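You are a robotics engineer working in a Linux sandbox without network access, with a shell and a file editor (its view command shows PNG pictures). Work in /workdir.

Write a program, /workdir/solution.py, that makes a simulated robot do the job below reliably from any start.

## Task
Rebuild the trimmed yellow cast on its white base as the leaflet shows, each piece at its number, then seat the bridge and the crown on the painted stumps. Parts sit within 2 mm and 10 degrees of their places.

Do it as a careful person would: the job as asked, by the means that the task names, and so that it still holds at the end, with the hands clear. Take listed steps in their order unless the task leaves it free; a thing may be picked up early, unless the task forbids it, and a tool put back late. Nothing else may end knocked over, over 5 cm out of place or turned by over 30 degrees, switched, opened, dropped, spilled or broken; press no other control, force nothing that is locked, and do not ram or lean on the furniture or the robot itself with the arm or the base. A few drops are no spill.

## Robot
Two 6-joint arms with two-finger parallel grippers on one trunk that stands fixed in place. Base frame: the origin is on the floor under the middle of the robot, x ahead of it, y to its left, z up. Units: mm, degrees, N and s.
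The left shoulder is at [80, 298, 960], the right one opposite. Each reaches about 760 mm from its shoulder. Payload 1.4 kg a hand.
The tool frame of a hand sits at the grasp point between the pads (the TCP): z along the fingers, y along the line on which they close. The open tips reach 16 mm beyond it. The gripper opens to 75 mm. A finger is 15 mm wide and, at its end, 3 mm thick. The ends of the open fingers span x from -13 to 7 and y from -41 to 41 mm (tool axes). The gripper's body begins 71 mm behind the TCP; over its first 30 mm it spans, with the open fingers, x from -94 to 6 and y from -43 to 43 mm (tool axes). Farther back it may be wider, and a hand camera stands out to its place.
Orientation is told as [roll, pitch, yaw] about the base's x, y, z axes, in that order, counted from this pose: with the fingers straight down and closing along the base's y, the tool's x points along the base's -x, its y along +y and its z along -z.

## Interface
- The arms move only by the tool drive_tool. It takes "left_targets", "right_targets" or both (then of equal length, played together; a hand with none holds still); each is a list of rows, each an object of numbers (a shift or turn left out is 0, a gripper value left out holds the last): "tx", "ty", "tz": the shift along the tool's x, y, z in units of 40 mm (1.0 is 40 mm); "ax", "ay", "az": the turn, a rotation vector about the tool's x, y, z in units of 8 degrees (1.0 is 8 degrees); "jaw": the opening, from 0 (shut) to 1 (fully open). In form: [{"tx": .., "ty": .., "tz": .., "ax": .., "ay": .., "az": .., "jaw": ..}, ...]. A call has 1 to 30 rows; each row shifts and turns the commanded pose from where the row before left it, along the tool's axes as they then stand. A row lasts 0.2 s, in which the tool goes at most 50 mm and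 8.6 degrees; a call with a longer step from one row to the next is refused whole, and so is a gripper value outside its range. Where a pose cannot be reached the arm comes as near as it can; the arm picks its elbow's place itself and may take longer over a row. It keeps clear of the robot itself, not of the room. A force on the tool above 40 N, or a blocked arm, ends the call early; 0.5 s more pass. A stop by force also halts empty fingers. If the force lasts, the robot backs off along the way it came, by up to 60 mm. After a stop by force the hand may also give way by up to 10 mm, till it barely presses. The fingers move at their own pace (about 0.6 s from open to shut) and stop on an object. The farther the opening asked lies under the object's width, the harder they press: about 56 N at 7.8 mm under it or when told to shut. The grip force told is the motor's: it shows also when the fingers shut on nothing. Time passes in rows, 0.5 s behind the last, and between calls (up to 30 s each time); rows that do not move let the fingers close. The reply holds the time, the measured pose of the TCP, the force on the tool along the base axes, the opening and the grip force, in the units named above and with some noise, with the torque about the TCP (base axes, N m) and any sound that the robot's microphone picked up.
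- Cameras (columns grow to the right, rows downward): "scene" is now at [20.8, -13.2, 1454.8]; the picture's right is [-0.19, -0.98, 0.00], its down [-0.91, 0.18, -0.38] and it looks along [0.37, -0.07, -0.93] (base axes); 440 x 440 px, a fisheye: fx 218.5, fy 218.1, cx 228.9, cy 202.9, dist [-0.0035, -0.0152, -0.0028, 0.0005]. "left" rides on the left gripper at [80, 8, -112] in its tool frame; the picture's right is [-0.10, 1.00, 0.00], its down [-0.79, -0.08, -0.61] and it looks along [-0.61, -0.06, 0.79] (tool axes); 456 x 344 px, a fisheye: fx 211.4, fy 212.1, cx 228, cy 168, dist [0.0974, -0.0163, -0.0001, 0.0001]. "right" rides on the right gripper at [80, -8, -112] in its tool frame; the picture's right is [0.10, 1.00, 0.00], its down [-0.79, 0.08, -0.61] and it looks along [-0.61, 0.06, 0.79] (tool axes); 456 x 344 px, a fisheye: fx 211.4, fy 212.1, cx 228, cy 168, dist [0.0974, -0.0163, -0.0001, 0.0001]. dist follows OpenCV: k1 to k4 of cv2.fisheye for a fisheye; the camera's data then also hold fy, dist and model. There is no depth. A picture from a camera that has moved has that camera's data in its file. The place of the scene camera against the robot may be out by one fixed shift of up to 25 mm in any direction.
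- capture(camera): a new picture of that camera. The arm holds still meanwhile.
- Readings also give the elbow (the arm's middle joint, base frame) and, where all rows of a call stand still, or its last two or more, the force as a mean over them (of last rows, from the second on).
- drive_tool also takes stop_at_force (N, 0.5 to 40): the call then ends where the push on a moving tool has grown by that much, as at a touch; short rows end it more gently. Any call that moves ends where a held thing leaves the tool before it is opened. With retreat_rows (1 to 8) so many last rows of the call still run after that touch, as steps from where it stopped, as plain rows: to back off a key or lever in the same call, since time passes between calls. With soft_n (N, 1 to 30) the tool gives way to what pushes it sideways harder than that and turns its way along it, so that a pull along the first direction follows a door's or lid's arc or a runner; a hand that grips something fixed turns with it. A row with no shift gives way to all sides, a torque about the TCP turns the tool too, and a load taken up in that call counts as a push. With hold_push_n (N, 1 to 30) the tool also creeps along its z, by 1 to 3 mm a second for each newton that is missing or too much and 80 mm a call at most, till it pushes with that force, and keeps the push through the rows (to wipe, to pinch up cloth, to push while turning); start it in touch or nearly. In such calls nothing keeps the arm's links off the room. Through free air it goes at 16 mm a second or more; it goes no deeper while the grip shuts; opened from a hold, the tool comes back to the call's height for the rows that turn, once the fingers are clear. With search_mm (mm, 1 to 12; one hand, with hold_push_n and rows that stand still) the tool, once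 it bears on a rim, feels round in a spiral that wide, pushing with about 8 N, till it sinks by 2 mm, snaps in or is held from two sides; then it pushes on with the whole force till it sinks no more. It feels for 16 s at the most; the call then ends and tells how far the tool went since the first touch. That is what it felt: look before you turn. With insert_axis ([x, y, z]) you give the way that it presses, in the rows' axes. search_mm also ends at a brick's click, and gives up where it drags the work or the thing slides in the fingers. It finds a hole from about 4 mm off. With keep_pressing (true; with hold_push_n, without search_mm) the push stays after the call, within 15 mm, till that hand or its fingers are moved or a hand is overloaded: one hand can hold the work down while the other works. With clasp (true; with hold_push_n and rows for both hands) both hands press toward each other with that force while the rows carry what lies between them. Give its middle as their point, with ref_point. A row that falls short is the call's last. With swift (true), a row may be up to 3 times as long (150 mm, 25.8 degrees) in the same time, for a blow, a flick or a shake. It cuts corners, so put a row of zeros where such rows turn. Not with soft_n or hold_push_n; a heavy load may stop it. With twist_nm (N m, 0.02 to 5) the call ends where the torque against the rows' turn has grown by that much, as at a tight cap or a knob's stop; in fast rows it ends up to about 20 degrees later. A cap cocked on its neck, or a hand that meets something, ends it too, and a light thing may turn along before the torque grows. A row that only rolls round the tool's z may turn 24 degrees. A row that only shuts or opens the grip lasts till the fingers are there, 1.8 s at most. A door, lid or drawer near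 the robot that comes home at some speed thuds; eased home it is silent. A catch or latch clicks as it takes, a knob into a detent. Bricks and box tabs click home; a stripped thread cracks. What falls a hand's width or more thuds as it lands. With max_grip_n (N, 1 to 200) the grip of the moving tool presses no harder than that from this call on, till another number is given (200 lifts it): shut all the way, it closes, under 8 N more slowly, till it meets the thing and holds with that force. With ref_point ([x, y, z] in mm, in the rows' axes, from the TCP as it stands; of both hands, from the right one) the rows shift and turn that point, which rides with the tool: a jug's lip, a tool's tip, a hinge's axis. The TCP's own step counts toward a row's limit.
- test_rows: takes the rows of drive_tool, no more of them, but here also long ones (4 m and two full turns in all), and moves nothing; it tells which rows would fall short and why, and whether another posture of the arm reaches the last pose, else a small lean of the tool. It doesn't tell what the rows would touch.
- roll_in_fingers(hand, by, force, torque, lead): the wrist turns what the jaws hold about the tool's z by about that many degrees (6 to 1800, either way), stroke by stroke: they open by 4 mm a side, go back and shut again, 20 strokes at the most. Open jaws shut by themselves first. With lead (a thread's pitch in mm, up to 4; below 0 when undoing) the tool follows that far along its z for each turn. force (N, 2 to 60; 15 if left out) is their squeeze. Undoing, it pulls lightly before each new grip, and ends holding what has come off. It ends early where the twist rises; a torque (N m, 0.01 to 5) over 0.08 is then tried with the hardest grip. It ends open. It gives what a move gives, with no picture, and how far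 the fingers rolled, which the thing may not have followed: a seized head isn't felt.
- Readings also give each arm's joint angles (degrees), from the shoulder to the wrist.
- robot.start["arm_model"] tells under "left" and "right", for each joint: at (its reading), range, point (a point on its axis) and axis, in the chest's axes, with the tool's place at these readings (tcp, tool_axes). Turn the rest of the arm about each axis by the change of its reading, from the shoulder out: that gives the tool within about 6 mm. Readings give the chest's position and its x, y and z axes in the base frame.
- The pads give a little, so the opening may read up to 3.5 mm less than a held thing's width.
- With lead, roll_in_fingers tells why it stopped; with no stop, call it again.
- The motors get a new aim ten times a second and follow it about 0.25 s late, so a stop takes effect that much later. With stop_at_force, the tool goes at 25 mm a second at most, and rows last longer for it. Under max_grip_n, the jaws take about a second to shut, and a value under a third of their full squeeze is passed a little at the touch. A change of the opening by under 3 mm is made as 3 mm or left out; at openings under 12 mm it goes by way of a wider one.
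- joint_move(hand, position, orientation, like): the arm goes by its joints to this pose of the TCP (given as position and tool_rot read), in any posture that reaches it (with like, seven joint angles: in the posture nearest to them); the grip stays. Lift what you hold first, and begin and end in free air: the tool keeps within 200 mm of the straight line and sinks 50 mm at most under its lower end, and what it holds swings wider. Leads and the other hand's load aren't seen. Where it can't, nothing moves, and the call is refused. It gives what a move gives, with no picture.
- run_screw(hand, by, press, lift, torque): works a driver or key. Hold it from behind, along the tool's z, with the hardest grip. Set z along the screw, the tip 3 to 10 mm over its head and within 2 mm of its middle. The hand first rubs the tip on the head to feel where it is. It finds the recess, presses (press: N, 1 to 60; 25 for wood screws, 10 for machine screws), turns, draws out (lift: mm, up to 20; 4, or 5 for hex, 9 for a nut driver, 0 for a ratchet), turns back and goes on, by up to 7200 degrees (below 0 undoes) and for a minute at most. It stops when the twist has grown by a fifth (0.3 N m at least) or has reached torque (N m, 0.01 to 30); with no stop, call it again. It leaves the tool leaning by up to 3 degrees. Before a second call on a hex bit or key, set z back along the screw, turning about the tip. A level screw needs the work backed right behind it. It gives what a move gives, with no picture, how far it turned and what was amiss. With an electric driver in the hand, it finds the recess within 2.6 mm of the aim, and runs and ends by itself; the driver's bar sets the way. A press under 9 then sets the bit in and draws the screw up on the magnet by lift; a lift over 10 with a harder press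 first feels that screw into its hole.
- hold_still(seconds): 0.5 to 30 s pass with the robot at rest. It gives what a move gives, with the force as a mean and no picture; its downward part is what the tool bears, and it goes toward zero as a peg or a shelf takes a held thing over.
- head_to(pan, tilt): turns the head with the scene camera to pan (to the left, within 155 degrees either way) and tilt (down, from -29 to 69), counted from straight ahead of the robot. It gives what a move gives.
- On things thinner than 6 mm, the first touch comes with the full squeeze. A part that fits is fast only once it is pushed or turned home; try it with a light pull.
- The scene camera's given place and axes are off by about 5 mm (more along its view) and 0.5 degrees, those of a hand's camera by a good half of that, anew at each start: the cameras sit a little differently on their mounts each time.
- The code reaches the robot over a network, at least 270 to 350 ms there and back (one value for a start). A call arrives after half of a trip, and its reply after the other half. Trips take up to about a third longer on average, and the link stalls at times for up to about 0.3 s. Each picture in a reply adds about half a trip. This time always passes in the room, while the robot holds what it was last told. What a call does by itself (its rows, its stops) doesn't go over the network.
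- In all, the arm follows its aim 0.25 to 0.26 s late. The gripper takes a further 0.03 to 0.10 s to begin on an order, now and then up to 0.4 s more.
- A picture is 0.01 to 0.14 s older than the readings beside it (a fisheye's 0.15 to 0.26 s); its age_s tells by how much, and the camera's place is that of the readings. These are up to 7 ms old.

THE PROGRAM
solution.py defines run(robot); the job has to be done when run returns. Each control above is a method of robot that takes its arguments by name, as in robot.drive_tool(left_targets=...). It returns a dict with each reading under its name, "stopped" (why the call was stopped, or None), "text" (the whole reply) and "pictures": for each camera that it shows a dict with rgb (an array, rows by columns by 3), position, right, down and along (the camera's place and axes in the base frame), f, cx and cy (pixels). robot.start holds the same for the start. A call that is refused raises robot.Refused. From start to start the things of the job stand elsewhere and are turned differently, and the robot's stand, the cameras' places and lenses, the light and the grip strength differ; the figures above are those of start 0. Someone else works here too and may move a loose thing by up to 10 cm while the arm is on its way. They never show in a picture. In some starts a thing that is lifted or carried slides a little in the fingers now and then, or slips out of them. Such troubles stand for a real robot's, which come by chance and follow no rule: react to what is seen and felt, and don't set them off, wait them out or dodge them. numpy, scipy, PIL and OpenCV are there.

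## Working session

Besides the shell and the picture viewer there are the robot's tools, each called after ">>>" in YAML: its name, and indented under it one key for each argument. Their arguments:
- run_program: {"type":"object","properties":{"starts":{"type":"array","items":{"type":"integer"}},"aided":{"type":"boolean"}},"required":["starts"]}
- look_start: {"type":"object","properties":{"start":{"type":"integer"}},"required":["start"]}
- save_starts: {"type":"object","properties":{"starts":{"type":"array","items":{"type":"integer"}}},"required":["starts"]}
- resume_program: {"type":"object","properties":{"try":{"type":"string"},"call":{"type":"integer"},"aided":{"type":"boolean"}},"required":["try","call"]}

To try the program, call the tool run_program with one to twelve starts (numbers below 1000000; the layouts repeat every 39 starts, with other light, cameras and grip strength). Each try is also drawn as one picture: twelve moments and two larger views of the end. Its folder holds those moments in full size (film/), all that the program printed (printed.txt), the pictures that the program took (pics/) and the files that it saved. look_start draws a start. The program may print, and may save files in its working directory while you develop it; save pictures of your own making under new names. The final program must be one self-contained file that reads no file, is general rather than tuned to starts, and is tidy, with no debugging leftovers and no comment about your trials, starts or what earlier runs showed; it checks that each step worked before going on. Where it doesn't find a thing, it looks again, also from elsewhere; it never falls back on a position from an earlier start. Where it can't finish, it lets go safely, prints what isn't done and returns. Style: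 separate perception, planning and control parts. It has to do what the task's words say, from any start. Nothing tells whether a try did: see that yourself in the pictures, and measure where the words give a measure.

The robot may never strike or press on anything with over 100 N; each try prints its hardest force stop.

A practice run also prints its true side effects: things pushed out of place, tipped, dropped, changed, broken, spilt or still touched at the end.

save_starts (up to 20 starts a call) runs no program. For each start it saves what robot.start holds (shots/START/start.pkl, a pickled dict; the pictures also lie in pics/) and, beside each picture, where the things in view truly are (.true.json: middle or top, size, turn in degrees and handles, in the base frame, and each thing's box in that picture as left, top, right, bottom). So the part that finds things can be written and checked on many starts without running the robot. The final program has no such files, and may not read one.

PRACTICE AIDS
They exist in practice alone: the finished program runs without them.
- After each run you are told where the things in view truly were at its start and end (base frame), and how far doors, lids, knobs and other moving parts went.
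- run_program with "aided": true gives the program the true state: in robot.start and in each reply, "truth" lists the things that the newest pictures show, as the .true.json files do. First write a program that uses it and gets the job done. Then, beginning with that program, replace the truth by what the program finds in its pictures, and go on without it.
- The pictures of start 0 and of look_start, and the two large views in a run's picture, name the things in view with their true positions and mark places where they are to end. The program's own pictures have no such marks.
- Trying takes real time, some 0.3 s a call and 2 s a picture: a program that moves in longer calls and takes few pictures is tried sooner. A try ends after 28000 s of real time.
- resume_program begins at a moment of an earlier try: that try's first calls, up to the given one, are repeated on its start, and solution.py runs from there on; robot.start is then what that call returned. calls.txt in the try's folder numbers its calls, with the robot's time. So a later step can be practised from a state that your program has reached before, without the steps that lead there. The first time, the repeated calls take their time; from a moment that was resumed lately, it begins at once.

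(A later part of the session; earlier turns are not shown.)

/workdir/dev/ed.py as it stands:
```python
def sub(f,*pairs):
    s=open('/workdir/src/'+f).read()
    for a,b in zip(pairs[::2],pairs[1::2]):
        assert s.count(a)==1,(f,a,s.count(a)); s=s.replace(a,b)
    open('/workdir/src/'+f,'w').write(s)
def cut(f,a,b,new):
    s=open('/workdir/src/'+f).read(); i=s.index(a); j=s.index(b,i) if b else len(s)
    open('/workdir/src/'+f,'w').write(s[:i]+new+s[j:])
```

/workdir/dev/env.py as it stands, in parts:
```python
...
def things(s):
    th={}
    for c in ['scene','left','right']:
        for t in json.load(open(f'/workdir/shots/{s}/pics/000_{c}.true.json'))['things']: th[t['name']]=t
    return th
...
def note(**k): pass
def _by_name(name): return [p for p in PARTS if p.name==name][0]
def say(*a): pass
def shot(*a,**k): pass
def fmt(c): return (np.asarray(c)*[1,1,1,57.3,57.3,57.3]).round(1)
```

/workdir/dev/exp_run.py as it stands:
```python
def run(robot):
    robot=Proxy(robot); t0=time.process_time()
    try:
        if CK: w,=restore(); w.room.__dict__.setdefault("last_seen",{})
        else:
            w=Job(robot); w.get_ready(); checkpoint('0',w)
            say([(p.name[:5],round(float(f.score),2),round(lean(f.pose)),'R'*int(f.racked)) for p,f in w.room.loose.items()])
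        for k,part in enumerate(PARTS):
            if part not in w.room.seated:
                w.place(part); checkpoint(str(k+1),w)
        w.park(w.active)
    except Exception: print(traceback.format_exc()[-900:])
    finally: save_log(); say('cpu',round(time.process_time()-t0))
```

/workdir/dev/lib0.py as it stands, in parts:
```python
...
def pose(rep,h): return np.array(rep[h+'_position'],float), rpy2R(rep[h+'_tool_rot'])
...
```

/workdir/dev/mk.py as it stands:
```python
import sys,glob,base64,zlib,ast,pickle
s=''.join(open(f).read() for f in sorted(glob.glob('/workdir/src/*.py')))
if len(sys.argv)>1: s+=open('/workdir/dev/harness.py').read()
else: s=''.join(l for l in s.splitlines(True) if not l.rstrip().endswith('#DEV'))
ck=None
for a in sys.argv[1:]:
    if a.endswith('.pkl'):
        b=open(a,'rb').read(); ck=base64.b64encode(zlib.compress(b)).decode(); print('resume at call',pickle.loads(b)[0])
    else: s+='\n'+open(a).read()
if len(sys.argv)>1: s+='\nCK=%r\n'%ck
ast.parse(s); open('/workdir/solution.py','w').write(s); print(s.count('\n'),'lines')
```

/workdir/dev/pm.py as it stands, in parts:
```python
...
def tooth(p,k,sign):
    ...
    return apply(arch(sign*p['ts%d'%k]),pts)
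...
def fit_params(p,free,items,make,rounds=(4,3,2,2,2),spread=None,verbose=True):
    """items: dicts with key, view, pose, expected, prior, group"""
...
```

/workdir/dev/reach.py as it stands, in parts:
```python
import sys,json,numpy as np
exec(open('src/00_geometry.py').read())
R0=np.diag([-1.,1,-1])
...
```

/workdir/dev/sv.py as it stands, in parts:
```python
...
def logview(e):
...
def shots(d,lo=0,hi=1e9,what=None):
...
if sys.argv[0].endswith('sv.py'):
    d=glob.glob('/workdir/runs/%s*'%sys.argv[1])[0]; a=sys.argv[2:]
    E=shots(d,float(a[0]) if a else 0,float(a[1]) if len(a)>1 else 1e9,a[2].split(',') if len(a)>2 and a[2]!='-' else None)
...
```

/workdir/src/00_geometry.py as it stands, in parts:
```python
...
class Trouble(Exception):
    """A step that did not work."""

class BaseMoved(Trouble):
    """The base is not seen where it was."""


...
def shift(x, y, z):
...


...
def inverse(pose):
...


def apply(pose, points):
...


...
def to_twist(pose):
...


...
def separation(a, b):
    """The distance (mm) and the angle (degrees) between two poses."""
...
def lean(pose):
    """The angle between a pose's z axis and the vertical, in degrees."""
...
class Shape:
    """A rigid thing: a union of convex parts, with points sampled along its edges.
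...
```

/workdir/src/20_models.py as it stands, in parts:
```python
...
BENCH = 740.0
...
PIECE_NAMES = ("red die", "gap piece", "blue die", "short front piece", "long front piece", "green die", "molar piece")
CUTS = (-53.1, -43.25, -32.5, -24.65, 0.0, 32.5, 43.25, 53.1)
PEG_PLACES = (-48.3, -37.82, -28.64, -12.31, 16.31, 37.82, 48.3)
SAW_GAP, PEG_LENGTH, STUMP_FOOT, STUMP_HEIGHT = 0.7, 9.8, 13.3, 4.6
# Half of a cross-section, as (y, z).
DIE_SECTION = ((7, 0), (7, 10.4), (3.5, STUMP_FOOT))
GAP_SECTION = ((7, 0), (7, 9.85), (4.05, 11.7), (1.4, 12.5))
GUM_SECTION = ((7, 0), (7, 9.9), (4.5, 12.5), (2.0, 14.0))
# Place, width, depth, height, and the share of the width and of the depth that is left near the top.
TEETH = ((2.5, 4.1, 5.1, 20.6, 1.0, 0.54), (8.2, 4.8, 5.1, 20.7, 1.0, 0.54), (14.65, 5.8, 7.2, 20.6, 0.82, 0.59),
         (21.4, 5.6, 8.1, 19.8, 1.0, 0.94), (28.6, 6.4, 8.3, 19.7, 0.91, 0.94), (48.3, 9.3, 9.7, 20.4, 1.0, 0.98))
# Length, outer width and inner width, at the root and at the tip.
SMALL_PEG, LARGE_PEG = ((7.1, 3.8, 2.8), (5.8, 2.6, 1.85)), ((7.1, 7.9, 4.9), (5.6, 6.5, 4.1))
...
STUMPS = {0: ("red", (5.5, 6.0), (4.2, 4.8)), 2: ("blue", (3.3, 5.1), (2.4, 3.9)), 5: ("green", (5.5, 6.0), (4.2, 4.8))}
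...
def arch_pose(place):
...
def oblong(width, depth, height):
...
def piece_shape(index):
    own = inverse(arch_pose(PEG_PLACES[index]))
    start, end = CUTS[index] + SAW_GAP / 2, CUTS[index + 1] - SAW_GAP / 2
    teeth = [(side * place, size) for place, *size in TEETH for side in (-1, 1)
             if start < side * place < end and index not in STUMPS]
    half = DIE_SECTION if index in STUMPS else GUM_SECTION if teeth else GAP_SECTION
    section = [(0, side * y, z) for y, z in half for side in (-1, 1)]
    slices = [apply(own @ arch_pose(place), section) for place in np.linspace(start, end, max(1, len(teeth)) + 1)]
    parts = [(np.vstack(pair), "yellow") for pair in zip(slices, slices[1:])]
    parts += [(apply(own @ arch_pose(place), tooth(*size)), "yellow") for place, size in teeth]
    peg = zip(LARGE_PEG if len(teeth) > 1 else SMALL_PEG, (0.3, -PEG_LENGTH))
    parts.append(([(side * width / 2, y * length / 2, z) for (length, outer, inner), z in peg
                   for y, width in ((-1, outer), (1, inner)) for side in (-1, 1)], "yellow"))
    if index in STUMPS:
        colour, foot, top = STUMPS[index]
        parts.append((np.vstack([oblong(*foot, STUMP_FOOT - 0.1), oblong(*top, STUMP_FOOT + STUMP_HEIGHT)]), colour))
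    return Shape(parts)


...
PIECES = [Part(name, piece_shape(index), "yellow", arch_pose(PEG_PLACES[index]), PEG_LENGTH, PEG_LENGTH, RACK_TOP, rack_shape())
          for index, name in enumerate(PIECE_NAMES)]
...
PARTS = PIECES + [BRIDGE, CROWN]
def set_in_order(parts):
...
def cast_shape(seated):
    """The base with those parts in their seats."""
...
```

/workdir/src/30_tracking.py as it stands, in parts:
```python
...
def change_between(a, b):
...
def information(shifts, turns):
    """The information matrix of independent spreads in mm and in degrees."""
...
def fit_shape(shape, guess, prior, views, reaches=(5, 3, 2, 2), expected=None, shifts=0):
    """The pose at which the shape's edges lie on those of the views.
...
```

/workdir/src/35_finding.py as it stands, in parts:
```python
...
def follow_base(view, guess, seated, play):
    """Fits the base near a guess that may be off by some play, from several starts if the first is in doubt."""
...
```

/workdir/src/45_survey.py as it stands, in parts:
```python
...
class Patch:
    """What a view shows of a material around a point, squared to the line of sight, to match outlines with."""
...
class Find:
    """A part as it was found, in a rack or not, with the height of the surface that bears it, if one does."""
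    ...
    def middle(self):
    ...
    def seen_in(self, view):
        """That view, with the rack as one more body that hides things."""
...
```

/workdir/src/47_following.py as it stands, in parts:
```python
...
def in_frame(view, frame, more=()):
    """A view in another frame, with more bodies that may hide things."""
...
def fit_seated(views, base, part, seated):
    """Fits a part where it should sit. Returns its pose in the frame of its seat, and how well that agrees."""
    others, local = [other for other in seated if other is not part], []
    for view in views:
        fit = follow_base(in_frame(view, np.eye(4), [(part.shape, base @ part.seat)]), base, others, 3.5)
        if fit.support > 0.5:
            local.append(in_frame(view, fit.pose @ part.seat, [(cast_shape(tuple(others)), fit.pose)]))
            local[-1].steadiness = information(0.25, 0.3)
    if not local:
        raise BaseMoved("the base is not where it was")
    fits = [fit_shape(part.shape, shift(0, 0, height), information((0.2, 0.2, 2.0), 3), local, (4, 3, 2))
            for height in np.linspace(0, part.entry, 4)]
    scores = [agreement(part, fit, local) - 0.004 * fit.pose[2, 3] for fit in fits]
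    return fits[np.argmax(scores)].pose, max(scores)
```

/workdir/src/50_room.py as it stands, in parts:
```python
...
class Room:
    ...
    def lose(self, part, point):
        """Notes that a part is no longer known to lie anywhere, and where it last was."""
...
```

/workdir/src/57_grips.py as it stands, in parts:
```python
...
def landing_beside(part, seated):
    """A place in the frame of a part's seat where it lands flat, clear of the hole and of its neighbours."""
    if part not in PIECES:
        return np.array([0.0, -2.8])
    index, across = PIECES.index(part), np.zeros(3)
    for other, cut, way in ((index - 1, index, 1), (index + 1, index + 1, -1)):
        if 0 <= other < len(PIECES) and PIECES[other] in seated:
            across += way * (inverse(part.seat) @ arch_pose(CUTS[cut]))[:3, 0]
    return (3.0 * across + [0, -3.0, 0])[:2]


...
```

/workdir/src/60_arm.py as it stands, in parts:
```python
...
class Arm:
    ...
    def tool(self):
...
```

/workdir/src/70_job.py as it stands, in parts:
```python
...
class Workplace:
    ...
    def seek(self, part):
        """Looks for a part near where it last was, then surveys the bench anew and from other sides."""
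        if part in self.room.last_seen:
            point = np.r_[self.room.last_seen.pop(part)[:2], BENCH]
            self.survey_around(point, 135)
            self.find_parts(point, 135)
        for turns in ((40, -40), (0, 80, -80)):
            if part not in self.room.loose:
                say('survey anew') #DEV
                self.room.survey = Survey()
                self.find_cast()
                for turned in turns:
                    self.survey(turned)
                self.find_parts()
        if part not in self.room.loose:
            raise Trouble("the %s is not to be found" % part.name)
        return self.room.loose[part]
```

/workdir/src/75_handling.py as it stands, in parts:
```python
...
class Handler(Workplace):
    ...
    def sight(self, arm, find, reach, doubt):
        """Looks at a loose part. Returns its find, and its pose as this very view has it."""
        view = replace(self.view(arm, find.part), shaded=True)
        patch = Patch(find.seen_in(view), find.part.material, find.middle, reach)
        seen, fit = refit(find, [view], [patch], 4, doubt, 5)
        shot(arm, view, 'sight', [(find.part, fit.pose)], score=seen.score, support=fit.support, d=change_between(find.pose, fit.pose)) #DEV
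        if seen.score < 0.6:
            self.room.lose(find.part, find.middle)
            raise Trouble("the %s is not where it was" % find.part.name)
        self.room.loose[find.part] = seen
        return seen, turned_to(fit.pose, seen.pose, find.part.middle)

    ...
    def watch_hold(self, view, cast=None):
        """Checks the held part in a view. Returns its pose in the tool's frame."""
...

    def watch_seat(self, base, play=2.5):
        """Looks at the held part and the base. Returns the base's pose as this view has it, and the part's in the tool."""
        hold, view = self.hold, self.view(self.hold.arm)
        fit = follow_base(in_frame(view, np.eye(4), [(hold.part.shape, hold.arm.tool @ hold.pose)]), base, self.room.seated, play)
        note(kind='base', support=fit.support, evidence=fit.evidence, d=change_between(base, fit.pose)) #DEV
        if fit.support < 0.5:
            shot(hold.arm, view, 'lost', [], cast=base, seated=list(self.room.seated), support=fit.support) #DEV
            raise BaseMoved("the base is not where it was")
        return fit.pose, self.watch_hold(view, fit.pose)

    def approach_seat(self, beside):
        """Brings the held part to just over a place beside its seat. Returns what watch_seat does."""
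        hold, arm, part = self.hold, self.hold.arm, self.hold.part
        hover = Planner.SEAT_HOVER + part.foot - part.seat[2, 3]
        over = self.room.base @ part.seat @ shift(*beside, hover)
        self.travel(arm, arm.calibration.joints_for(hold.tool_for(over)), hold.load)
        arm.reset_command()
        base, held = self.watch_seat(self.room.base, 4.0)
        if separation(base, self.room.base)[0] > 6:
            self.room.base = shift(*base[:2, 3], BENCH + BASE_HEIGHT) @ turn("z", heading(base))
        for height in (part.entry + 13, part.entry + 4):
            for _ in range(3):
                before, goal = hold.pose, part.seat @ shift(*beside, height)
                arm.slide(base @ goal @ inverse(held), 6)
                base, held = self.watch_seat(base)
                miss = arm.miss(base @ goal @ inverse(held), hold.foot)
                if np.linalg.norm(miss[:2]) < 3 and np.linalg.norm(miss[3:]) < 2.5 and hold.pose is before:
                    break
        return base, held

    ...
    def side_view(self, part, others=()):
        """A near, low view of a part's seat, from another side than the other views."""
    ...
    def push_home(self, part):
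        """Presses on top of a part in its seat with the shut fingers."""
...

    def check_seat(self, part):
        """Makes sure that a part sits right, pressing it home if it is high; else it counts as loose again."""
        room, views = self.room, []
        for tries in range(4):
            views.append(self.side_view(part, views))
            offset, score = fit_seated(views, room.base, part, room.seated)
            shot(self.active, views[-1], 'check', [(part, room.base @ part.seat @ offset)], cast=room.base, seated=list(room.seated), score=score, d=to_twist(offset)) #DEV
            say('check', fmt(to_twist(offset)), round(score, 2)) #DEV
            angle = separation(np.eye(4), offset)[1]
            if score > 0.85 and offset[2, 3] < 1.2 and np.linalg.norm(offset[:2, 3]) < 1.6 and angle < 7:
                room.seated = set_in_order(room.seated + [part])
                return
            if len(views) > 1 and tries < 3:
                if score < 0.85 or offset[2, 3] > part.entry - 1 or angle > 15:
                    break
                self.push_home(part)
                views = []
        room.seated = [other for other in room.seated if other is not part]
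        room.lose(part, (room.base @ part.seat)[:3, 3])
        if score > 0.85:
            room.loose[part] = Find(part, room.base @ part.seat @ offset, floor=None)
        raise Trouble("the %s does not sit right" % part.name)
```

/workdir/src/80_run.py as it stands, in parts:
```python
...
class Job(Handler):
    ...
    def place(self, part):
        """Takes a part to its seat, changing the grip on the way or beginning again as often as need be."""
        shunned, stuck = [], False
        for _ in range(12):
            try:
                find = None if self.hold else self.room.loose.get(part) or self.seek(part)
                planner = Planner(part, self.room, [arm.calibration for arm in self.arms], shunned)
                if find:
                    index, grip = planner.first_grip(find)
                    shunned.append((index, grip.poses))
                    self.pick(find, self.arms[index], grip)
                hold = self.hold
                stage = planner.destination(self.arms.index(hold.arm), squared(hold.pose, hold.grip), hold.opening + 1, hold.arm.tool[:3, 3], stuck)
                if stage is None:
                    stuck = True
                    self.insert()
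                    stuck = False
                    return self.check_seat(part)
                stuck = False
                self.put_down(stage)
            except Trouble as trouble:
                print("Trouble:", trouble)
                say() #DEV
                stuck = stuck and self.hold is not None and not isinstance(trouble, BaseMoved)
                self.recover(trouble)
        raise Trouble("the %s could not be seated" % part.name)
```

View /workdir/dev/a.png

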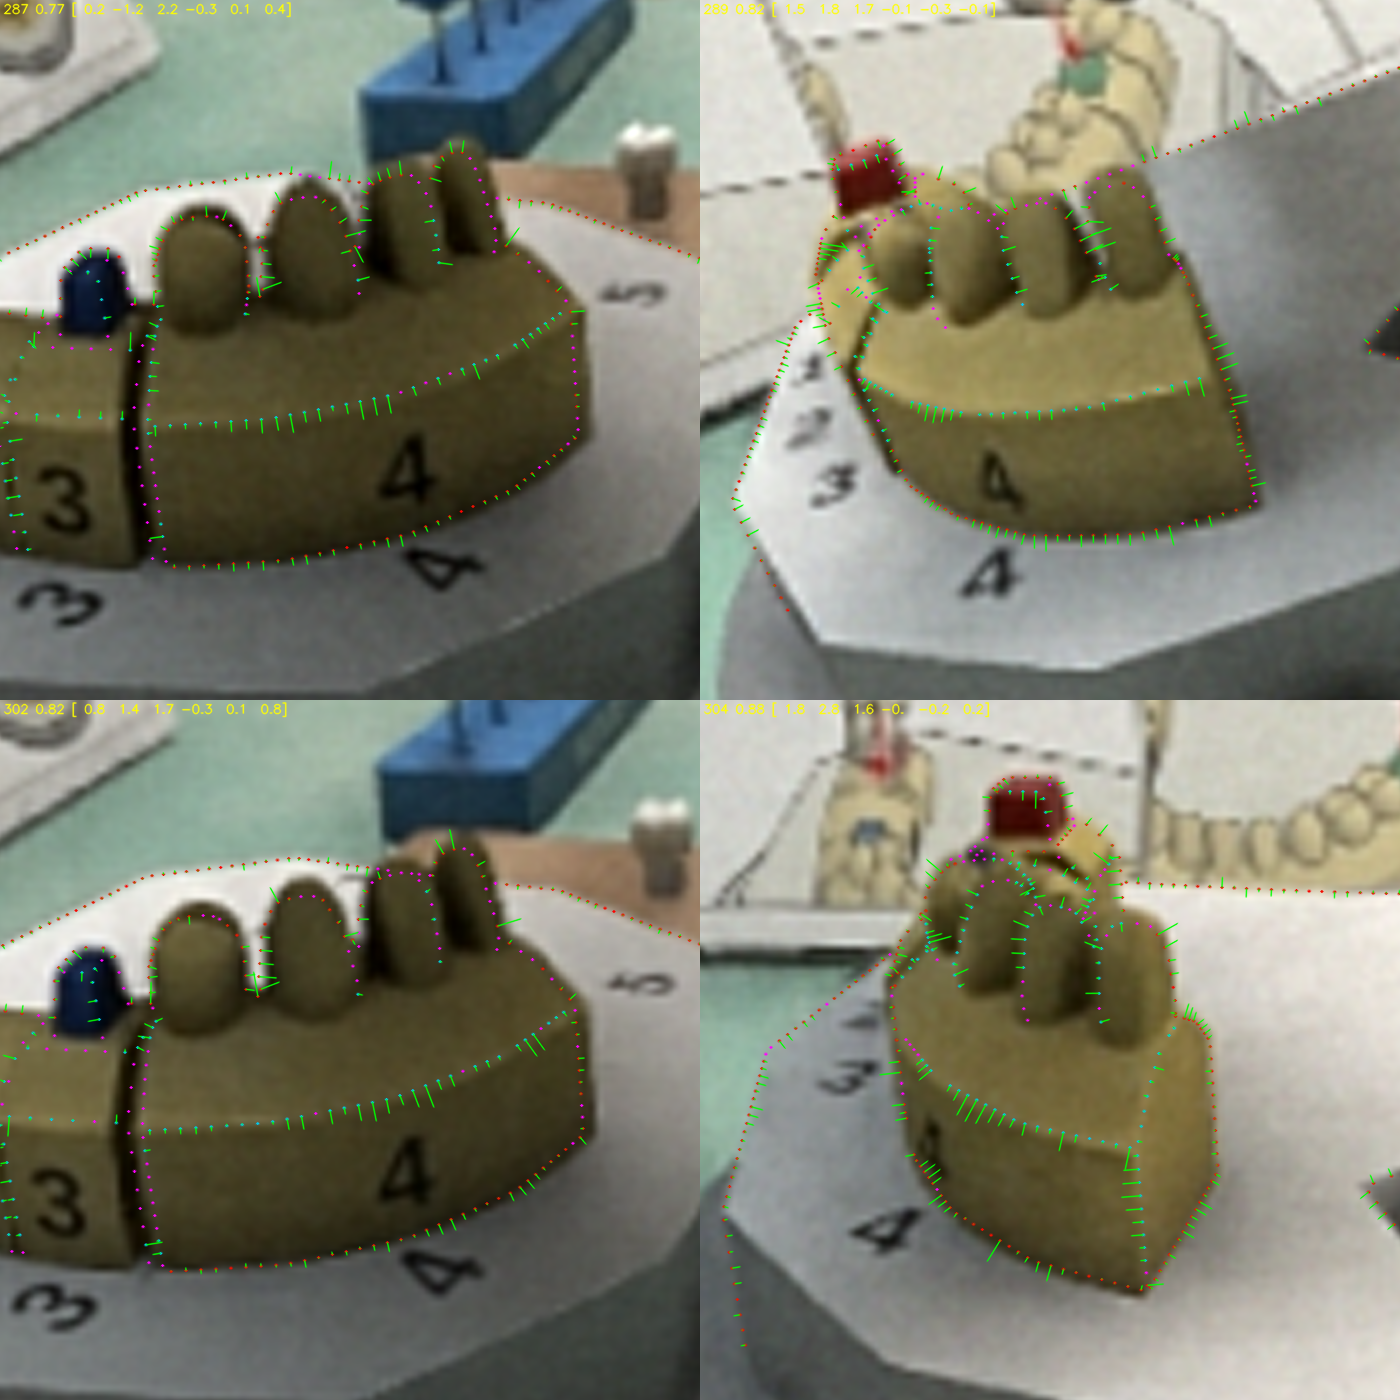

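```bash
cd /workdir && cat dev/fit3.py | head -60; python - <<'E'
exec(open('/workdir/dev/env.py').read())
T={}
for s in range(20):
    for k,t in things(s).items(): T[k]=t['size']
for p in PARTS: print(p.name,np.ptp(p.hull,axis=0).round(2),[v for k,v in T.items() if k.endswith(p.name)])
E
```

```text
exec(open('/workdir/dev/env.py').read())
src=open('/workdir/dev/pm.py').read(); exec(src[src.index('def fit_params'):])
L=[e for e in pickle.load(open('runs/020_start5/log.pkl','rb')) if e.get('kind')=='pic']
def trap(l,wo,wi,z,y0=0): return np.array([(sx*w/2,y0+sy*l/2,z) for sy,w in((-1,wo),(1,wi)) for sx in(-1,1)])
def ov(w,d,z,sq=2.6,n=12):
    c=ring(1,2*n)[1::2]; return np.c_[np.sign(c)*np.abs(c)**(2/sq)*[.51*w,.51*d],np.full(n,z)]
IDX=dict(green=5,blue=2,molar=6,long=4)
def make(p,key):
    i=IDX[key]; parts=[(q,m) for q,m in zip(PIECES[i].shape.parts,PIECES[i].shape.materials)]
    own=inverse(arch_pose(PEG_PLACES[i]))
    def body(sec,a,b): return np.vstack([apply(own@arch_pose(s),[(0,sg*y,z) for y,z in sec for sg in(-1,1)]) for s in(a,b)])
    small=np.vstack([trap(p['pl'],p['pwo'],p['pwi'],.3),trap(p['tl'],p['two'],p['twi'],-p['peg'])])
    if key in('green','blue'):
        k=key[0]; a,b=(p['c1'],p['c2']) if k=='g' else (-p['c1b'],-p['c0'])
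        return [(body([(p['half'],0),(p['half'],p['side']),(p['topw'],p['top'])],a,b),'yellow'),(small,'yellow'),
            (np.vstack([trap(p[k+'d0'],p[k+'w0'],p[k+'w0'],p['top']-.05),trap(p[k+'d1'],p[k+'w1'],p[k+'w1'],p['sh']-.6),trap(p[k+'d2'],p[k+'w2'],p[k+'w2'],p['sh'])]),key)]
    if key=='molar':
        return [(body([(p['half'],0),(p['half'],p['ms']),(p['mw1'],p['mz1']),(p['mw2'],p['mz2'])],p['c2m'],p['c3']),'yellow'),(small,'yellow'),
          (np.vstack([ov(p['w0'],p['d0'],12.6),ov(p['w'],p['d'],p['zb']),ov(p['w2'],p['d2'],p['h']-2),ov(p['w3'],p['d3'],p['h'])]),'yellow')]
    parts[-1]=(np.vstack([trap(p['Pl'],p['Pwo'],p['Pwi'],.3),trap(p['Tl'],p['Two'],p['Twi'],-p['peg'])]),'yellow'); return parts
p=dict(pl=6.94,pwo=3.9,pwi=2.7,tl=5.9,two=2.75,twi=1.9,peg=9.6,c1=32.9,c2=42.9,c1b=32.3,c0=24.9,half=7,side=10.4,topw=4,top=13.6,sh=18.2,
 gd0=6,gw0=5.4,gd1=5,gw1=4.4,gd2=4.2,gw2=3.6,bd0=4.6,bw0=3.3,bd1=3.8,bw1=2.6,bd2=3,bw2=2,ms=9.6,mw1=4.4,mz1=12.3,mw2=1.7,mz2=13.5,c2m=43.5,c3=52.7,w0=7.3,d0=7.8,w=9.3,d=10,zb=16,w2=9.3,d2=9.9,w3=7.8,d3=8,h=21,
 Pl=6.94,Pwo=7.9,Pwi=4.8,Tl=5.9,Two=6.5,Twi=4)
th=things(5); items=[]
for e in L:
    if e['part'] in IDX:
        pic=logpic(e); key=e['part']; part=PIECES[IDX[key]]; t=th[part.name]; c=part.shape.corners; cen=shift(*-(c.min(0)+c.max(0))/2)
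        Gs=[shift(*e['target'])@turn('z',t['yaw'])@cen] if key!='molar' else [shift(*e['target'])@turn('z',y)@turn('y',s)@cen for y in(144,) for s in(94,-94)]+[shift(*e['target'])@turn('z',y)@turn('y',s)@cen for y in(-36,54,-126) for s in(94,-94)]
        v=View(pic,pic.camera); sh=Shape(make(p,key),spacing=.6); best=None
        for G in Gs:
          for dx,dy in itertools.product((-3,0,3),repeat=2):
            g=G.copy(); g[:3,3]+=pic.camera[:3,0]*dx+pic.camera[:3,1]*dy
            f=fit_shape(sh,g,information(3,(1,1,2) if key!='molar' else 3),[v],(7,5,3,2),G)
            if best is None or f.support>best.support: best=f; GG=G
        print(e['call'],key,round(best.support,2),change_between(GG,best.pose)[:3],best.pose[2,:3],heading(best.pose@turn('z',90)).round())
        items.append(dict(key=key,view=v,pose=best.pose,expected=GG,prior=information(2.5,(1,1,2) if key!='molar' else 3)))
p=fit_params(p,list(p),items,make,(3,3,2,2,2,2))
pickle.dump(p,open('dev/p_die.pkl','wb'))
items.sort(key=lambda it:it['key'])
sheet([draw(it['view'],[(it['shape'],it['pose'])],216) for it in items],6)
red die [ 9.85 14.01 27.7 ] [[10.0, 14.0, 28.0]]
gap piece [11.12 13.97 22.3 ] [[11.0, 14.0, 22.0]]
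blue die [ 8.24 13.98 27.7 ] [[8.0, 14.0, 28.0]]
short front piece [29.75 16.41 30.5 ] [[31.0, 16.0, 31.0]]
long front piece [37.51 17.65 30.5 ] [[38.0, 18.0, 31.0]]
green die [11.12 13.97 27.7 ] [[11.0, 14.0, 28.0]]
molar piece [ 9.85 14.01 30.2 ] [[10.0, 14.0, 31.0]]
bridge [28.07 11.25  7.8 ] [[28.0, 11.0, 9.0]]
crown [ 9.83 10.33  7.6 ] []
```

```bash
cd /workdir && sed -n '/def fit_params/,$p' dev/pm.py; python - <<'E'
exec(open('/workdir/dev/sv.py').read().split("if sys.argv[0]")[0])
import collections
for d in sorted(glob.glob('runs/02[3-7]*')):
    try: print(d,dict(collections.Counter((e['parts'][0][0].name[:5],e['what'][0]) for e in shots(d) if e['parts'])))
    except Exception as x: print(d,x)
E
```

```text
def fit_params(p,free,items,make,rounds=(4,3,2,2,2),spread=None,verbose=True):
    """items: dicts with key, view, pose, expected, prior, group"""
    p=dict(p); p0=dict(p)
    for reach in rounds:
        keys=sorted({it['key'] for it in items}); shapes={k:Shape(make(p,k),spacing=.6) for k in keys}; D={}
        for k in keys:
            c0=shapes[k].corners; dc=[]
            for n in free:
                q=dict(p); q[n]+=0.01; dc.append((np.vstack([np.asarray(a,float) for a,_ in make(q,k)])-c0)/0.01)
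            dc=np.array(dc); s=shapes[k]; D[k]=dc[:,s.ends[:,0]]*(1-s.fraction[:,None])+dc[:,s.ends[:,1]]*s.fraction[:,None]
        W=np.diag([1/(spread or {}).get(n,0.7)**2 for n in free]); H=W.copy(); g=W@np.array([p0[n]-p[n] for n in free]); sup=[]
        for it in items:
            s=shapes[it['key']]; f=fit_shape(s,it['pose'],it['prior'],[it['view']],(reach,2),it['expected']); it['pose']=f.pose; it['support']=f.support; it['shape']=s
            e=Edges(it['view'],s,f.pose,reach); tol=max(.5,reach*.3); gaps,sure,_=e.misses(f.pose,tol); sl,arms=e.slopes(f.pose)
            J=np.c_[sl,np.cross(arms,sl)]; Jp=np.einsum('pnk,nk->np',D[it['key']][:,e.index],sl@f.pose[:3,:3]); w=e.weight*sure/0.35**2*it.get('w',1)
            A=(J.T*w)@J+it['prior']; B=(J.T*w)@Jp; b=(J.T*w)@gaps+it['prior']@change_between(f.pose,it['expected'])
            H+=(Jp.T*w)@Jp-B.T@np.linalg.solve(A,B); g+=(Jp.T*w)@gaps-B.T@np.linalg.solve(A,b); sup.append(f.support)
        step=np.linalg.solve(H,g)
        for n,d in zip(free,step): p[n]+=d
        if verbose: print('support',np.mean(sup).round(3),'step',np.abs(step).max().round(2))
    sd=np.sqrt(np.diag(np.linalg.inv(H)))
    if verbose: print(' '.join('%s=%.2f(%.2f)'%(n,p[n],s) for n,s in zip(free,sd)))
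    return p
runs/023_start2 {('red d', 's'): 7, ('red d', 'h'): 9, ('red d', 'c'): 2, ('gap p', 's'): 17, ('gap p', 'h'): 11, ('gap p', 'c'): 2}
runs/023_start5 {('red d', 's'): 21, ('red d', 'h'): 24, ('red d', 'c'): 12, ('gap p', 's'): 6, ('gap p', 'h'): 9, ('gap p', 'c'): 3, ('blue ', 's'): 14, ('blue ', 'h'): 14, ('blue ', 'c'): 1, ('short', 's'): 13, ('short', 'h'): 16, ('short', 'c'): 2}
runs/024_start2 [Errno 2] No such file or directory: 'runs/024_start2/log.pkl'
runs/025_start0 {}
runs/025_start4 {}
runs/026_start0 {('red d', 's'): 17, ('red d', 'h'): 8, ('red d', 'c'): 1, ('gap p', 's'): 6, ('gap p', 'h'): 12, ('gap p', 'c'): 1, ('blue ', 's'): 46, ('blue ', 'h'): 8}
runs/026_start4 {('red d', 's'): 6, ('red d', 'h'): 8, ('red d', 'c'): 1, ('gap p', 's'): 13, ('gap p', 'h'): 14, ('gap p', 'c'): 1, ('blue ', 's'): 33, ('blue ', 'h'): 10}
runs/027_start4 {('blue ', 's'): 5, ('blue ', 'h'): 8, ('blue ', 'c'): 1, ('short', 's'): 9, ('short', 'h'): 8, ('short', 'c'): 4}
```

```bash
cd /workdir && cat > dev/fit4.py <<'E'
exec(open('/workdir/dev/sv.py').read().split("if sys.argv[0]")[0])
src=open('/workdir/dev/pm.py').read(); exec(src[src.index('def fit_params'):])
def params():
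    p={}
    for i in range(7): p['a%d'%i],p['b%d'%i]=CUTS[i]+SAW_GAP/2,CUTS[i+1]-SAW_GAP/2
    for n,sec in dict(D=DIE_SECTION,G=GAP_SECTION,M=GUM_SECTION).items():
        for k,(y,z) in enumerate(sec):
            if k>1: p['%sy%d'%(n,k)]=y
            if k>0: p['%sz%d'%(n,k)]=z
    p['bulge']=0.
    for k,t in enumerate(TEETH):
        for n,v in zip('pwdh',t): p['T%s%d'%(n,k)]=v
    for n,peg in dict(s=SMALL_PEG,l=LARGE_PEG).items():
        for k in(0,1):
            for m,v in zip('loi',peg[k]): p['P%s%s%d'%(n,m,k)]=v
    p['peg']=PEG_LENGTH; p['sh']=STUMP_FOOT+STUMP_HEIGHT
    for n,i in(('r',0),('b',2)):
        for k in(0,1): p['S%sw%d'%(n,k)],p['S%sd%d'%(n,k)]=STUMPS[i][1+k]
    return p
def make(p,index):
    own=inverse(arch_pose(PEG_PLACES[index])); start,end=p['a%d'%index],p['b%d'%index]
    teeth=[(side*p['Tp%d'%k],(p['Tw%d'%k],p['Td%d'%k],p['Th%d'%k],*t[4:])) for k,t in enumerate(TEETH) for side in(-1,1) if CUTS[index]<side*t[0]<CUTS[index+1] and index not in STUMPS]
    n='D' if index in STUMPS else 'M' if teeth else 'G'
    half=[(p.get('%sy%d'%(n,k),7),p.get('%sz%d'%(n,k),0)) for k in range(3 if n=='D' else 4)]
    section=[(0,side*y-(p['bulge'] if side<0 and len(teeth)>1 else 0),z) for y,z in half for side in(-1,1)]
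    slices=[apply(own@arch_pose(s),section) for s in np.linspace(start,end,max(1,len(teeth))+1)]
    parts=[(np.vstack(pair),'yellow') for pair in zip(slices,slices[1:])]
    parts+=[(apply(own@arch_pose(s),tooth(*size)),'yellow') for s,size in teeth]
    n='l' if len(teeth)>1 else 's'
    parts.append(([(side*p['P%s%s%d'%(n,m,k)]/2,y*p['P%sl%d'%(n,k)]/2,z) for k,z in((0,.3),(1,-p['peg'])) for y,m in((-1,'o'),(1,'i')) for side in(-1,1)],'yellow'))
    if index in STUMPS:
        n='b' if index==2 else 'r'
        parts.append((np.vstack([oblong(p['S%sw%d'%(n,k)],p['S%sd%d'%(n,k)],z) for k,z in((0,p['Dz2']-.1),(1,p['sh']))]),STUMPS[index][0]))
    return parts
def gather(runs,keys,per=14):
  items=[]
  for d in runs:
    for e in shots(d):
        if not e['parts']: continue
        part=_by_name(e['parts'][0][0].name); T=e['parts'][0][1]
        if PARTS.index(part) not in keys or e.get('score',0)<1.0: continue
        v=logview(e); v.shaded=e['what']!='check'; prior=information(3,2); exp=T
        if e.get('cast') is not None:
            others=[_by_name(q.name) for q in e['seated'] if q.name!=part.name]
            fit=follow_base(in_frame(v,np.eye(4),[(part.shape,T)]),e['cast'],others,3.5); v.others=v.others+[(cast_shape(tuple(others)),fit.pose)]
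            if e['what']=='check':
                t=[t for t in e['truth'] if t['name'].endswith(part.name)]
                if fit.support<.6 or not t or abs(t[0]['centre'][2]-(794+part.seat[2,3]+part.middle[2]))>.9: continue
                T=exp=fit.pose@part.seat; prior=information((.15,.15,.05),.7)
        elif e['what']=='sight' and abs(T[2,3]-BENCH-part.racked)<2.5+1.5 and lean(T)<5 and T[2,3]-BENCH>12.3: v.others=v.others+[(part.rack,T)]
        items.append(dict(key=PARTS.index(part),view=v,pose=T,expected=exp,prior=prior,what=e['what'],w=1 if e['what']=='check' else .4))
  rng=np.random.default_rng(0); out=[]
  for k in keys:
    for what in('check','held','sight'):
        some=[it for it in items if it['key']==k and it['what']==what]; out+=[some[i] for i in rng.permutation(len(some))[:per]]
  return out
if sys.argv[0].endswith('fit4.py'):
    keys=eval(sys.argv[2]); items=gather([d for r in sys.argv[1].split(',') for d in glob.glob('runs/%s*'%r)],keys); print(len(items),sum(it['what']=='check' for it in items))
    p0=params(); p=fit_params(p0,list(p0),items,make,(2,2,2),verbose=False)
    print(' '.join('%s %.2f%+.2f'%(n,p0[n],p[n]-p0[n]) for n in p if abs(p[n]-p0[n])>.06)); pickle.dump(p,open('dev/p4.pkl','wb'))
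    for k in keys:
        its=[it for it in items if it['key']==k]; print(k,np.ptp(Shape(make(p,k)).corners,axis=0).round(2),'support %.2f'%np.mean([it['support'] for it in its]),'moved',np.mean([change_between(it['expected'],it['pose'])[:3] for it in its if it['what']!='check'],0).round(1))
E
time python dev/fit4.py 023,026,027 "[0,1,2,3]"
```

```text
129 27
a0 -52.75-0.21 b0 -43.60-0.17 b1 -32.85+0.17 a2 -32.15+0.15 b2 -25.00-0.41 a3 -24.30-0.23 b3 -0.35+0.36 Dz2 13.30+0.53 Gz1 9.85-0.13 Gy2 4.05+0.15 Gz2 11.70+0.11 Gy3 1.40+0.14 Mz1 9.90-0.09 My2 4.50-0.21 Mz2 12.50+0.27 My3 2.00+0.33 Mz3 14.00+0.28 bulge 0.00+0.36 Tp0 2.50-0.16 Td0 5.10+0.70 Th0 20.60+0.77 Tw1 4.80+0.09 Td1 5.10+0.44 Th1 20.70+0.74 Tw2 5.80+0.34 Td2 7.20-0.30 Th2 20.60+0.27 Tp3 21.40+0.14 Tw3 5.60+0.22 Td3 8.10-0.09 Th3 19.80-0.23 Pso0 3.80+0.09 Psi0 2.80-0.58 Psl1 5.80+0.07 Pso1 2.60+0.18 Psi1 1.85-0.11 peg 9.80-0.31 sh 17.90+0.08 Srw0 5.50-0.15 Srd0 6.00+0.62 Srw1 4.20+0.15 Sbw0 3.30+0.14 Sbd0 5.10-0.08
0 [ 9.89 13.99 27.47] support 0.87 moved [ 0.3 -0.1 -0.6]
1 [11.28 13.99 21.93] support 0.87 moved [-0.3 -0.9 -1.9]
2 [ 7.59 13.97 27.47] support 0.83 moved [-0.2  0.5 -0.3]
3 [30.69 16.94 30.93] support 0.83 moved [-0.1 -0.7 -1.5]
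real	0m12.215s
user	0m14.489s
sys	0m0.603s
```

```bash
cd /workdir && cat > /tmp/e.py <<'E'
exec(open('/workdir/dev/ed.py').read())
sub('00_geometry.py','''class BaseMoved(Trouble):''','''class Hopeless(Trouble):
    """A step that is not worth another try."""


class BaseMoved(Trouble):''')
sub('20_models.py','CUTS = (-53.1, -43.25, -32.5, -24.65, 0.0, 32.5, 43.25, 53.1)','ENDS = ((-52.9, -43.7), (-42.9, -32.75), (-32.05, -25.3), (-24.55, -0.05), (0.3, 32.15), (32.8, 42.9), (43.6, 52.85))',
 'SAW_GAP, PEG_LENGTH, STUMP_FOOT, STUMP_HEIGHT = 0.7, 9.8, 13.3, 4.6','PEG_LENGTH, STUMP_FOOT, STUMP_HEIGHT = 9.8, 13.3, 4.6',
 'start, end = CUTS[index] + SAW_GAP / 2, CUTS[index + 1] - SAW_GAP / 2','start, end = ENDS[index]',
 'GUM_SECTION = ((7, 0), (7, 9.9), (4.5, 12.5), (2.0, 14.0))','GUM_SECTION = ((7, 0), (7, 9.85), (4.4, 12.7), (2.2, 14.2))',
 '(2.5, 4.1, 5.1, 20.6, 1.0, 0.54), (8.2, 4.8, 5.1, 20.7, 1.0, 0.54), (14.65, 5.8, 7.2, 20.6, 0.82, 0.59)','(2.4, 4.1, 5.6, 21.2, 1.0, 0.54), (8.2, 4.9, 5.5, 21.3, 1.0, 0.54), (14.65, 6.1, 7.0, 20.9, 0.82, 0.59)',
 '(48.3, 9.3, 9.7, 20.4, 1.0, 0.98)','(48.3, 9.3, 9.7, 20.8, 1.0, 0.98)',
 'section = [(0, side * y, z) for y, z in half for side in (-1, 1)]','section = [(0, side * y - 0.2 * (len(teeth) > 1), z) for y, z in half for side in (-1, 1)]')
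sub('57_grips.py','for other, cut, way in ((index - 1, index, 1), (index + 1, index + 1, -1)):','for other, end, way in zip((index - 1, index + 1), ENDS[index], (1, -1)):','arch_pose(CUTS[cut])','arch_pose(end)')
sub('47_following.py','''    fits = [fit_shape(part.shape, shift(0, 0, height), information((0.2, 0.2, 2.0), 3), local, (4, 3, 2))
            for height in np.linspace(0, part.entry, 4)]''','''    prior = information((0.02, 0.02, 2.0), 0.3 if part in PIECES else 3)
    fits = [fit_shape(part.shape, shift(0, 0, height), prior, local, (4, 3, 2)) for height in np.linspace(0, part.entry, 4)]''',
 'information(0.25, 0.3)','information(0.04, 0.1)')
sub('75_handling.py','''        patch = Patch(find.seen_in(view)''','''        if find.floor is None:
            base = self.base_in(view, self.room.base, (find.part.shape, find.pose), 3.5)
            return find, base @ inverse(self.room.base) @ find.pose
        patch = Patch(find.seen_in(view)''')
cut('75_handling.py','    def watch_seat(','    def approach_seat(','''    def base_in(self, view, guess, body, play):
        """The base's pose as a view has it, in which one more body may hide it."""
        fit = follow_base(in_frame(view, np.eye(4), [body]), guess, self.room.seated, play)
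        note(kind='base', support=fit.support, evidence=fit.evidence, d=change_between(guess, fit.pose)) #DEV
        if fit.support < 0.5:
            shot(self.active, view, 'lost', [], cast=guess, seated=list(self.room.seated), support=fit.support) #DEV
            raise BaseMoved("the base is not where it was")
        return fit.pose

    def watch_seat(self, base, play=2.5):
        """Looks at the held part and the base. Returns the base's pose as this view has it, and the part's in the tool."""
        hold, view = self.hold, self.view(self.hold.arm)
        base = self.base_in(view, base, (hold.part.shape, hold.arm.tool @ hold.pose), play)
        return base, self.watch_hold(view, base)

''')
cut('75_handling.py','    def check_seat(',None,'''    def check_seat(self, part):
        """Makes sure that a part sits right, pressing it home if it is high; else it counts as loose again."""
        room, views, pushes = self.room, [], 0
        while True:
            views.append(self.side_view(part, views))
            offset, score = fit_seated(views, room.base, part, room.seated)
            shot(self.active, views[-1], 'check', [(part, room.base @ part.seat @ offset)], cast=room.base, seated=list(room.seated), score=score, d=to_twist(offset)) #DEV
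            say('check', fmt(to_twist(offset)), round(score, 2)) #DEV
            height, angle = offset[2, 3], separation(np.eye(4), offset)[1]
            if score > 0.85 and height < (1.8 if pushes else 1.1) and angle < 7:
                room.seated = set_in_order(room.seated + [part])
                return
            if len(views) > 1:
                if score < 0.85 or height > part.entry - 1 or angle > 15 or pushes == 2:
                    break
                self.push_home(part)
                views, pushes = [], pushes + 1
        room.seated = [other for other in room.seated if other is not part]
        room.lose(part, (room.base @ part.seat)[:3, 3])
        if score > 0.85:
            room.loose[part] = Find(part, room.base @ part.seat @ offset, floor=None)
        raise Trouble("the %s does not sit right" % part.name)
''')
sub('70_job.py','raise Trouble("the %s is not to be found" % part.name)','raise Hopeless("the %s is not to be found" % part.name)')
sub('80_run.py','''            except Trouble as trouble:''','''            except Hopeless:
                raise
            except Trouble as trouble:''')
sub('80_run.py','''                say() #DEV
''','''                say(); budget() #DEV
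''')
E
python /tmp/e.py; cat >> dev/harness.py <<'E'
TROUBLES=[]
def budget():
    TROUBLES.append(1)
    if len(TROUBLES)>=LIMIT: raise RuntimeError('too many troubles')
LIMIT=5
E
cat >> dev/env.py <<'E'
def budget(): pass
E
cat > dev/t_chk2.py <<'E'
exec(open('/workdir/dev/sv.py').read().split("if sys.argv[0]")[0])
for r in sys.argv[1].split(','):
 for d in sorted(glob.glob('runs/%s*'%r)):
  row=[]
  for e in shots(d,0,1e9,['check']):
    v=logview(e); part=_by_name(e['parts'][0][0].name); seated=[_by_name(q.name) for q in e['seated']]
    t=[t for t in e['truth'] or [] if t['name'].endswith(part.name)]
    try: off,sc=fit_seated([v],e['cast'],part,seated)
    except Trouble: row.append('%d lost'%e['call']); continue
    row.append('%d %s z%.1f(%s) a%.0f s%.2f'%(e['call'],part.name[:3],off[2,3],'%.1f/%d'%(t[0]['centre'][2]-794-part.seat[2,3]-part.middle[2],t[0]['tilt']) if t else '?',separation(np.eye(4),off)[1],sc))
  print(d,' | '.join(row))
E
python dev/t_chk2.py 023,026,027
```

```text
runs/023_start2 155 red z-0.1(-0.0/0) a1 s1.32 | 157 red z-0.0(-0.0/0) a0 s1.15 | 231 gap z-0.1(-0.3/0) a1 s1.36 | 233 gap z-0.2(-0.3/0) a1 s1.26
runs/023_start5 208 red z0.1(-0.0/0) a0 s1.39 | 210 red z0.3(-0.0/0) a0 s1.23 | 223 red z0.1(-0.0/0) a0 s1.38 | 225 red z0.2(-0.0/0) a0 s1.22 | 264 red z-0.0(-0.0/0) a0 s1.37 | 266 red z0.3(-0.0/0) a0 s1.25 | 279 red z-0.0(-0.0/0) a1 s1.38 | 281 red z0.3(-0.0/0) a0 s1.23 | 325 red z0.1(-0.0/0) a1 s1.38 | 327 red z0.2(-0.0/0) a0 s1.24 | 340 red z0.0(-0.0/0) a1 s1.36 | 342 red z0.2(-0.0/0) a0 s1.23 | 382 gap z-0.1(-0.3/0) a1 s1.49 | 384 gap z0.2(-0.3/0) a1 s1.11 | 398 gap z-0.1(-0.3/0) a1 s1.43 | 535 blu z-0.1(-0.0/0) a1 s1.31 | 616 sho z3.1(3.2/108) a0 s0.20 | 618 sho z7.2(3.2/108) a0 s0.15
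runs/026_start0 182 red z-0.1(-0.0/0) a1 s1.27 | 228 gap z-0.1(-0.3/0) a1 s1.34
runs/026_start4 143 red z-0.1(-0.0/0) a1 s1.36 | 217 gap z-0.1(-0.3/0) a1 s1.41
runs/027_start4 253 blu z-0.3(-0.0/0) a1 s1.31 | 287 sho z0.1(-0.8/0) a2 s1.24 | 289 sho z-0.2(-0.8/0) a1 s1.26 | 302 sho z0.4(-0.8/0) a1 s1.23 | 304 sho z-0.1(-0.8/0) a1 s1.21
```

```bash
cd /workdir && head -3 runs/027_start4/calls.txt; sed -n '216,219p;252,255p' runs/027_start4/calls.txt; wc -l runs/027_start4/calls.txt; du -sh runs; df -h /workdir | tail -1; python dev/mk.py dev/exp_run.py runs/027_start4/ck_3.pkl
```

```text
1 0.9 s joint_move
2 5.3 s drive_tool
3 6.3 s joint_move
216 495.9 s drive_tool
217 496.3 s capture
218 504.8 s drive_tool
219 505.9 s joint_move
252 565.6 s drive_tool
253 566.0 s capture
254 574.9 s drive_tool
255 575.9 s joint_move
1642 runs/027_start4/calls.txt
1.3G	runs
/dev/vda        252G  2.7G   79G   4% /
resume at call 253
2598 lines
```

>>> resume_program:
  try: "027_start4"
  call: 253
  aided: true

```text
start 4: the program ran to its end; ended at 749 s after 86 calls; force stops 0; side effects: none; picture: runs/028_start4/film.png
truly, at the start (base frame, mm): white cast base middle [463.0, 97.0, 767.0], turned -54.0 degrees; red die middle [631.0, 73.0, 754.0], turned -141.0 degrees; gap piece middle [580.0, 115.0, 751.0], turned -67.0 degrees; short front piece middle [364.0, 153.0, 760.0], turned -43.0 degrees; long front piece middle [509.0, -133.0, 755.0], turned -120.0 degrees; green die middle [328.0, 43.0, 754.0], turned 167.0 degrees; molar piece middle [557.0, -181.0, 745.0], turned -16.0 degrees; porcelain bridge middle [414.0, 210.0, 766.0], turned -43.0 degrees; wooden die rack middle [363.0, 152.0, 753.0], turned -43.0 degrees; cast leaflet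 middle [671.0, 234.0, 873.0], turned -38.0 degrees; wooden die rack middle [528.0, -25.0, 753.0], turned -50.0 degrees
truly, at the end (base frame, mm): white cast base middle [463.0, 97.0, 767.0], turned -54.0 degrees; red die middle [458.0, 126.0, 798.0], turned -140.0 degrees; short front piece middle [441.0, 95.0, 799.0], turned -89.0 degrees; long front piece middle [465.0, -19.0, 749.0], turned -131.0 degrees; porcelain bridge middle [413.0, 210.0, 766.0], turned -41.0 degrees; porcelain crown middle [557.0, 0.0, 766.0], turned -50.0 degrees; wooden die rack middle [528.0, -25.0, 753.0], turned -50.0 degrees; blue polishing lens middle [650.0, -6.0, 764.0], turned -45.0 degrees; black sanding drum middle [669.0, -25.0, 767.0], turned -45.0 degrees; bur stand middle [603.0, -130.0, 751.0], turned -45.0 degrees; wooden die rack middle [363.0, 152.0, 753.0], turned -42.0 degrees; green polishing cone middle [688.0, -44.0, 770.0], turned -45.0 degrees; blue drying rack middle [688.0, -45.0, 749.0], turned -45.0 degrees; white felt wheel middle [707.0, -64.0, 763.0], turned -45.0 degrees; pink grinding stone middle [726.0, -83.0, 766.0], turned -45.0 degrees; cast leaflet middle [671.0, 234.0, 873.0], turned -38.0 degrees
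266 pick short front piece left tilt 0 off 1.2 tries 1 [0. 0.7 -0.3] w 15.3 15.0 sc 1.29
286 in  [3.1 -4.1 12.2] [0.9 0.2 12.2] [-1.3 -0.9 6.8] P[-1. -0.4 2.6] P[-1.2 -0. 2.5] aim [-1.1 0.1 12.] h 0.3 [1.7 1.5 1.5]
291 check [0.1 -0. -0. 0.5 1.3 0.3] 1.11
CK 4 291
300 pick long front piece right tilt -8 off None tries 0 [0.1 -0.4 0.8] w 15.5 14.6 sc 1.35
313 put 0 4 [0.1 -0.4 3.3 0.1 -0. 0.3] -0.7
Trouble: the long front piece is not where it was
318
Trouble: no grip takes the long front piece to its seat
336
Trouble: no grip takes the long front piece to its seat
337
Trouble: no grip takes the long front piece to its seat
338
Trouble: no grip takes the long front piece to its seat
339
index, grip = planner.first_grip(find)
                  ~~~~~~~~~~~~~~~~~~^^^^^^
  File "solution.py", line 1689, in first_grip
    return self.solve(find.middle, choose)
           ~~~~~~~~~~^^^^^^^^^^^^^^^^^^^^^
  File "solution.py", line 1676, in solve
    raise Trouble("no grip takes the %s to its seat" % self.part.name)
<run_path>.Trouble: no grip takes the long front piece to its seat

During handling of the above exception, another exception occurred:

Traceback (most recent call last):
  File "solution.py", line 2593, in run
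    w.place(part); checkpoint(str(k+1),w)
    ~~~~~~~^^^^^^
  File "solution.py", line 2541, in place
    say(); budget() #DEV
           ~~~~~~^^
  File "solution.py", line 2581, in budget
    if len(TROUBLES)>=LIMIT: raise RuntimeError('too many troubles')
                             ^^^^^^^^^^^^^^^^^^^^^^^^^^^^^^^^^^^^^^^
RuntimeError: too many troubles

339 cpu 22
```

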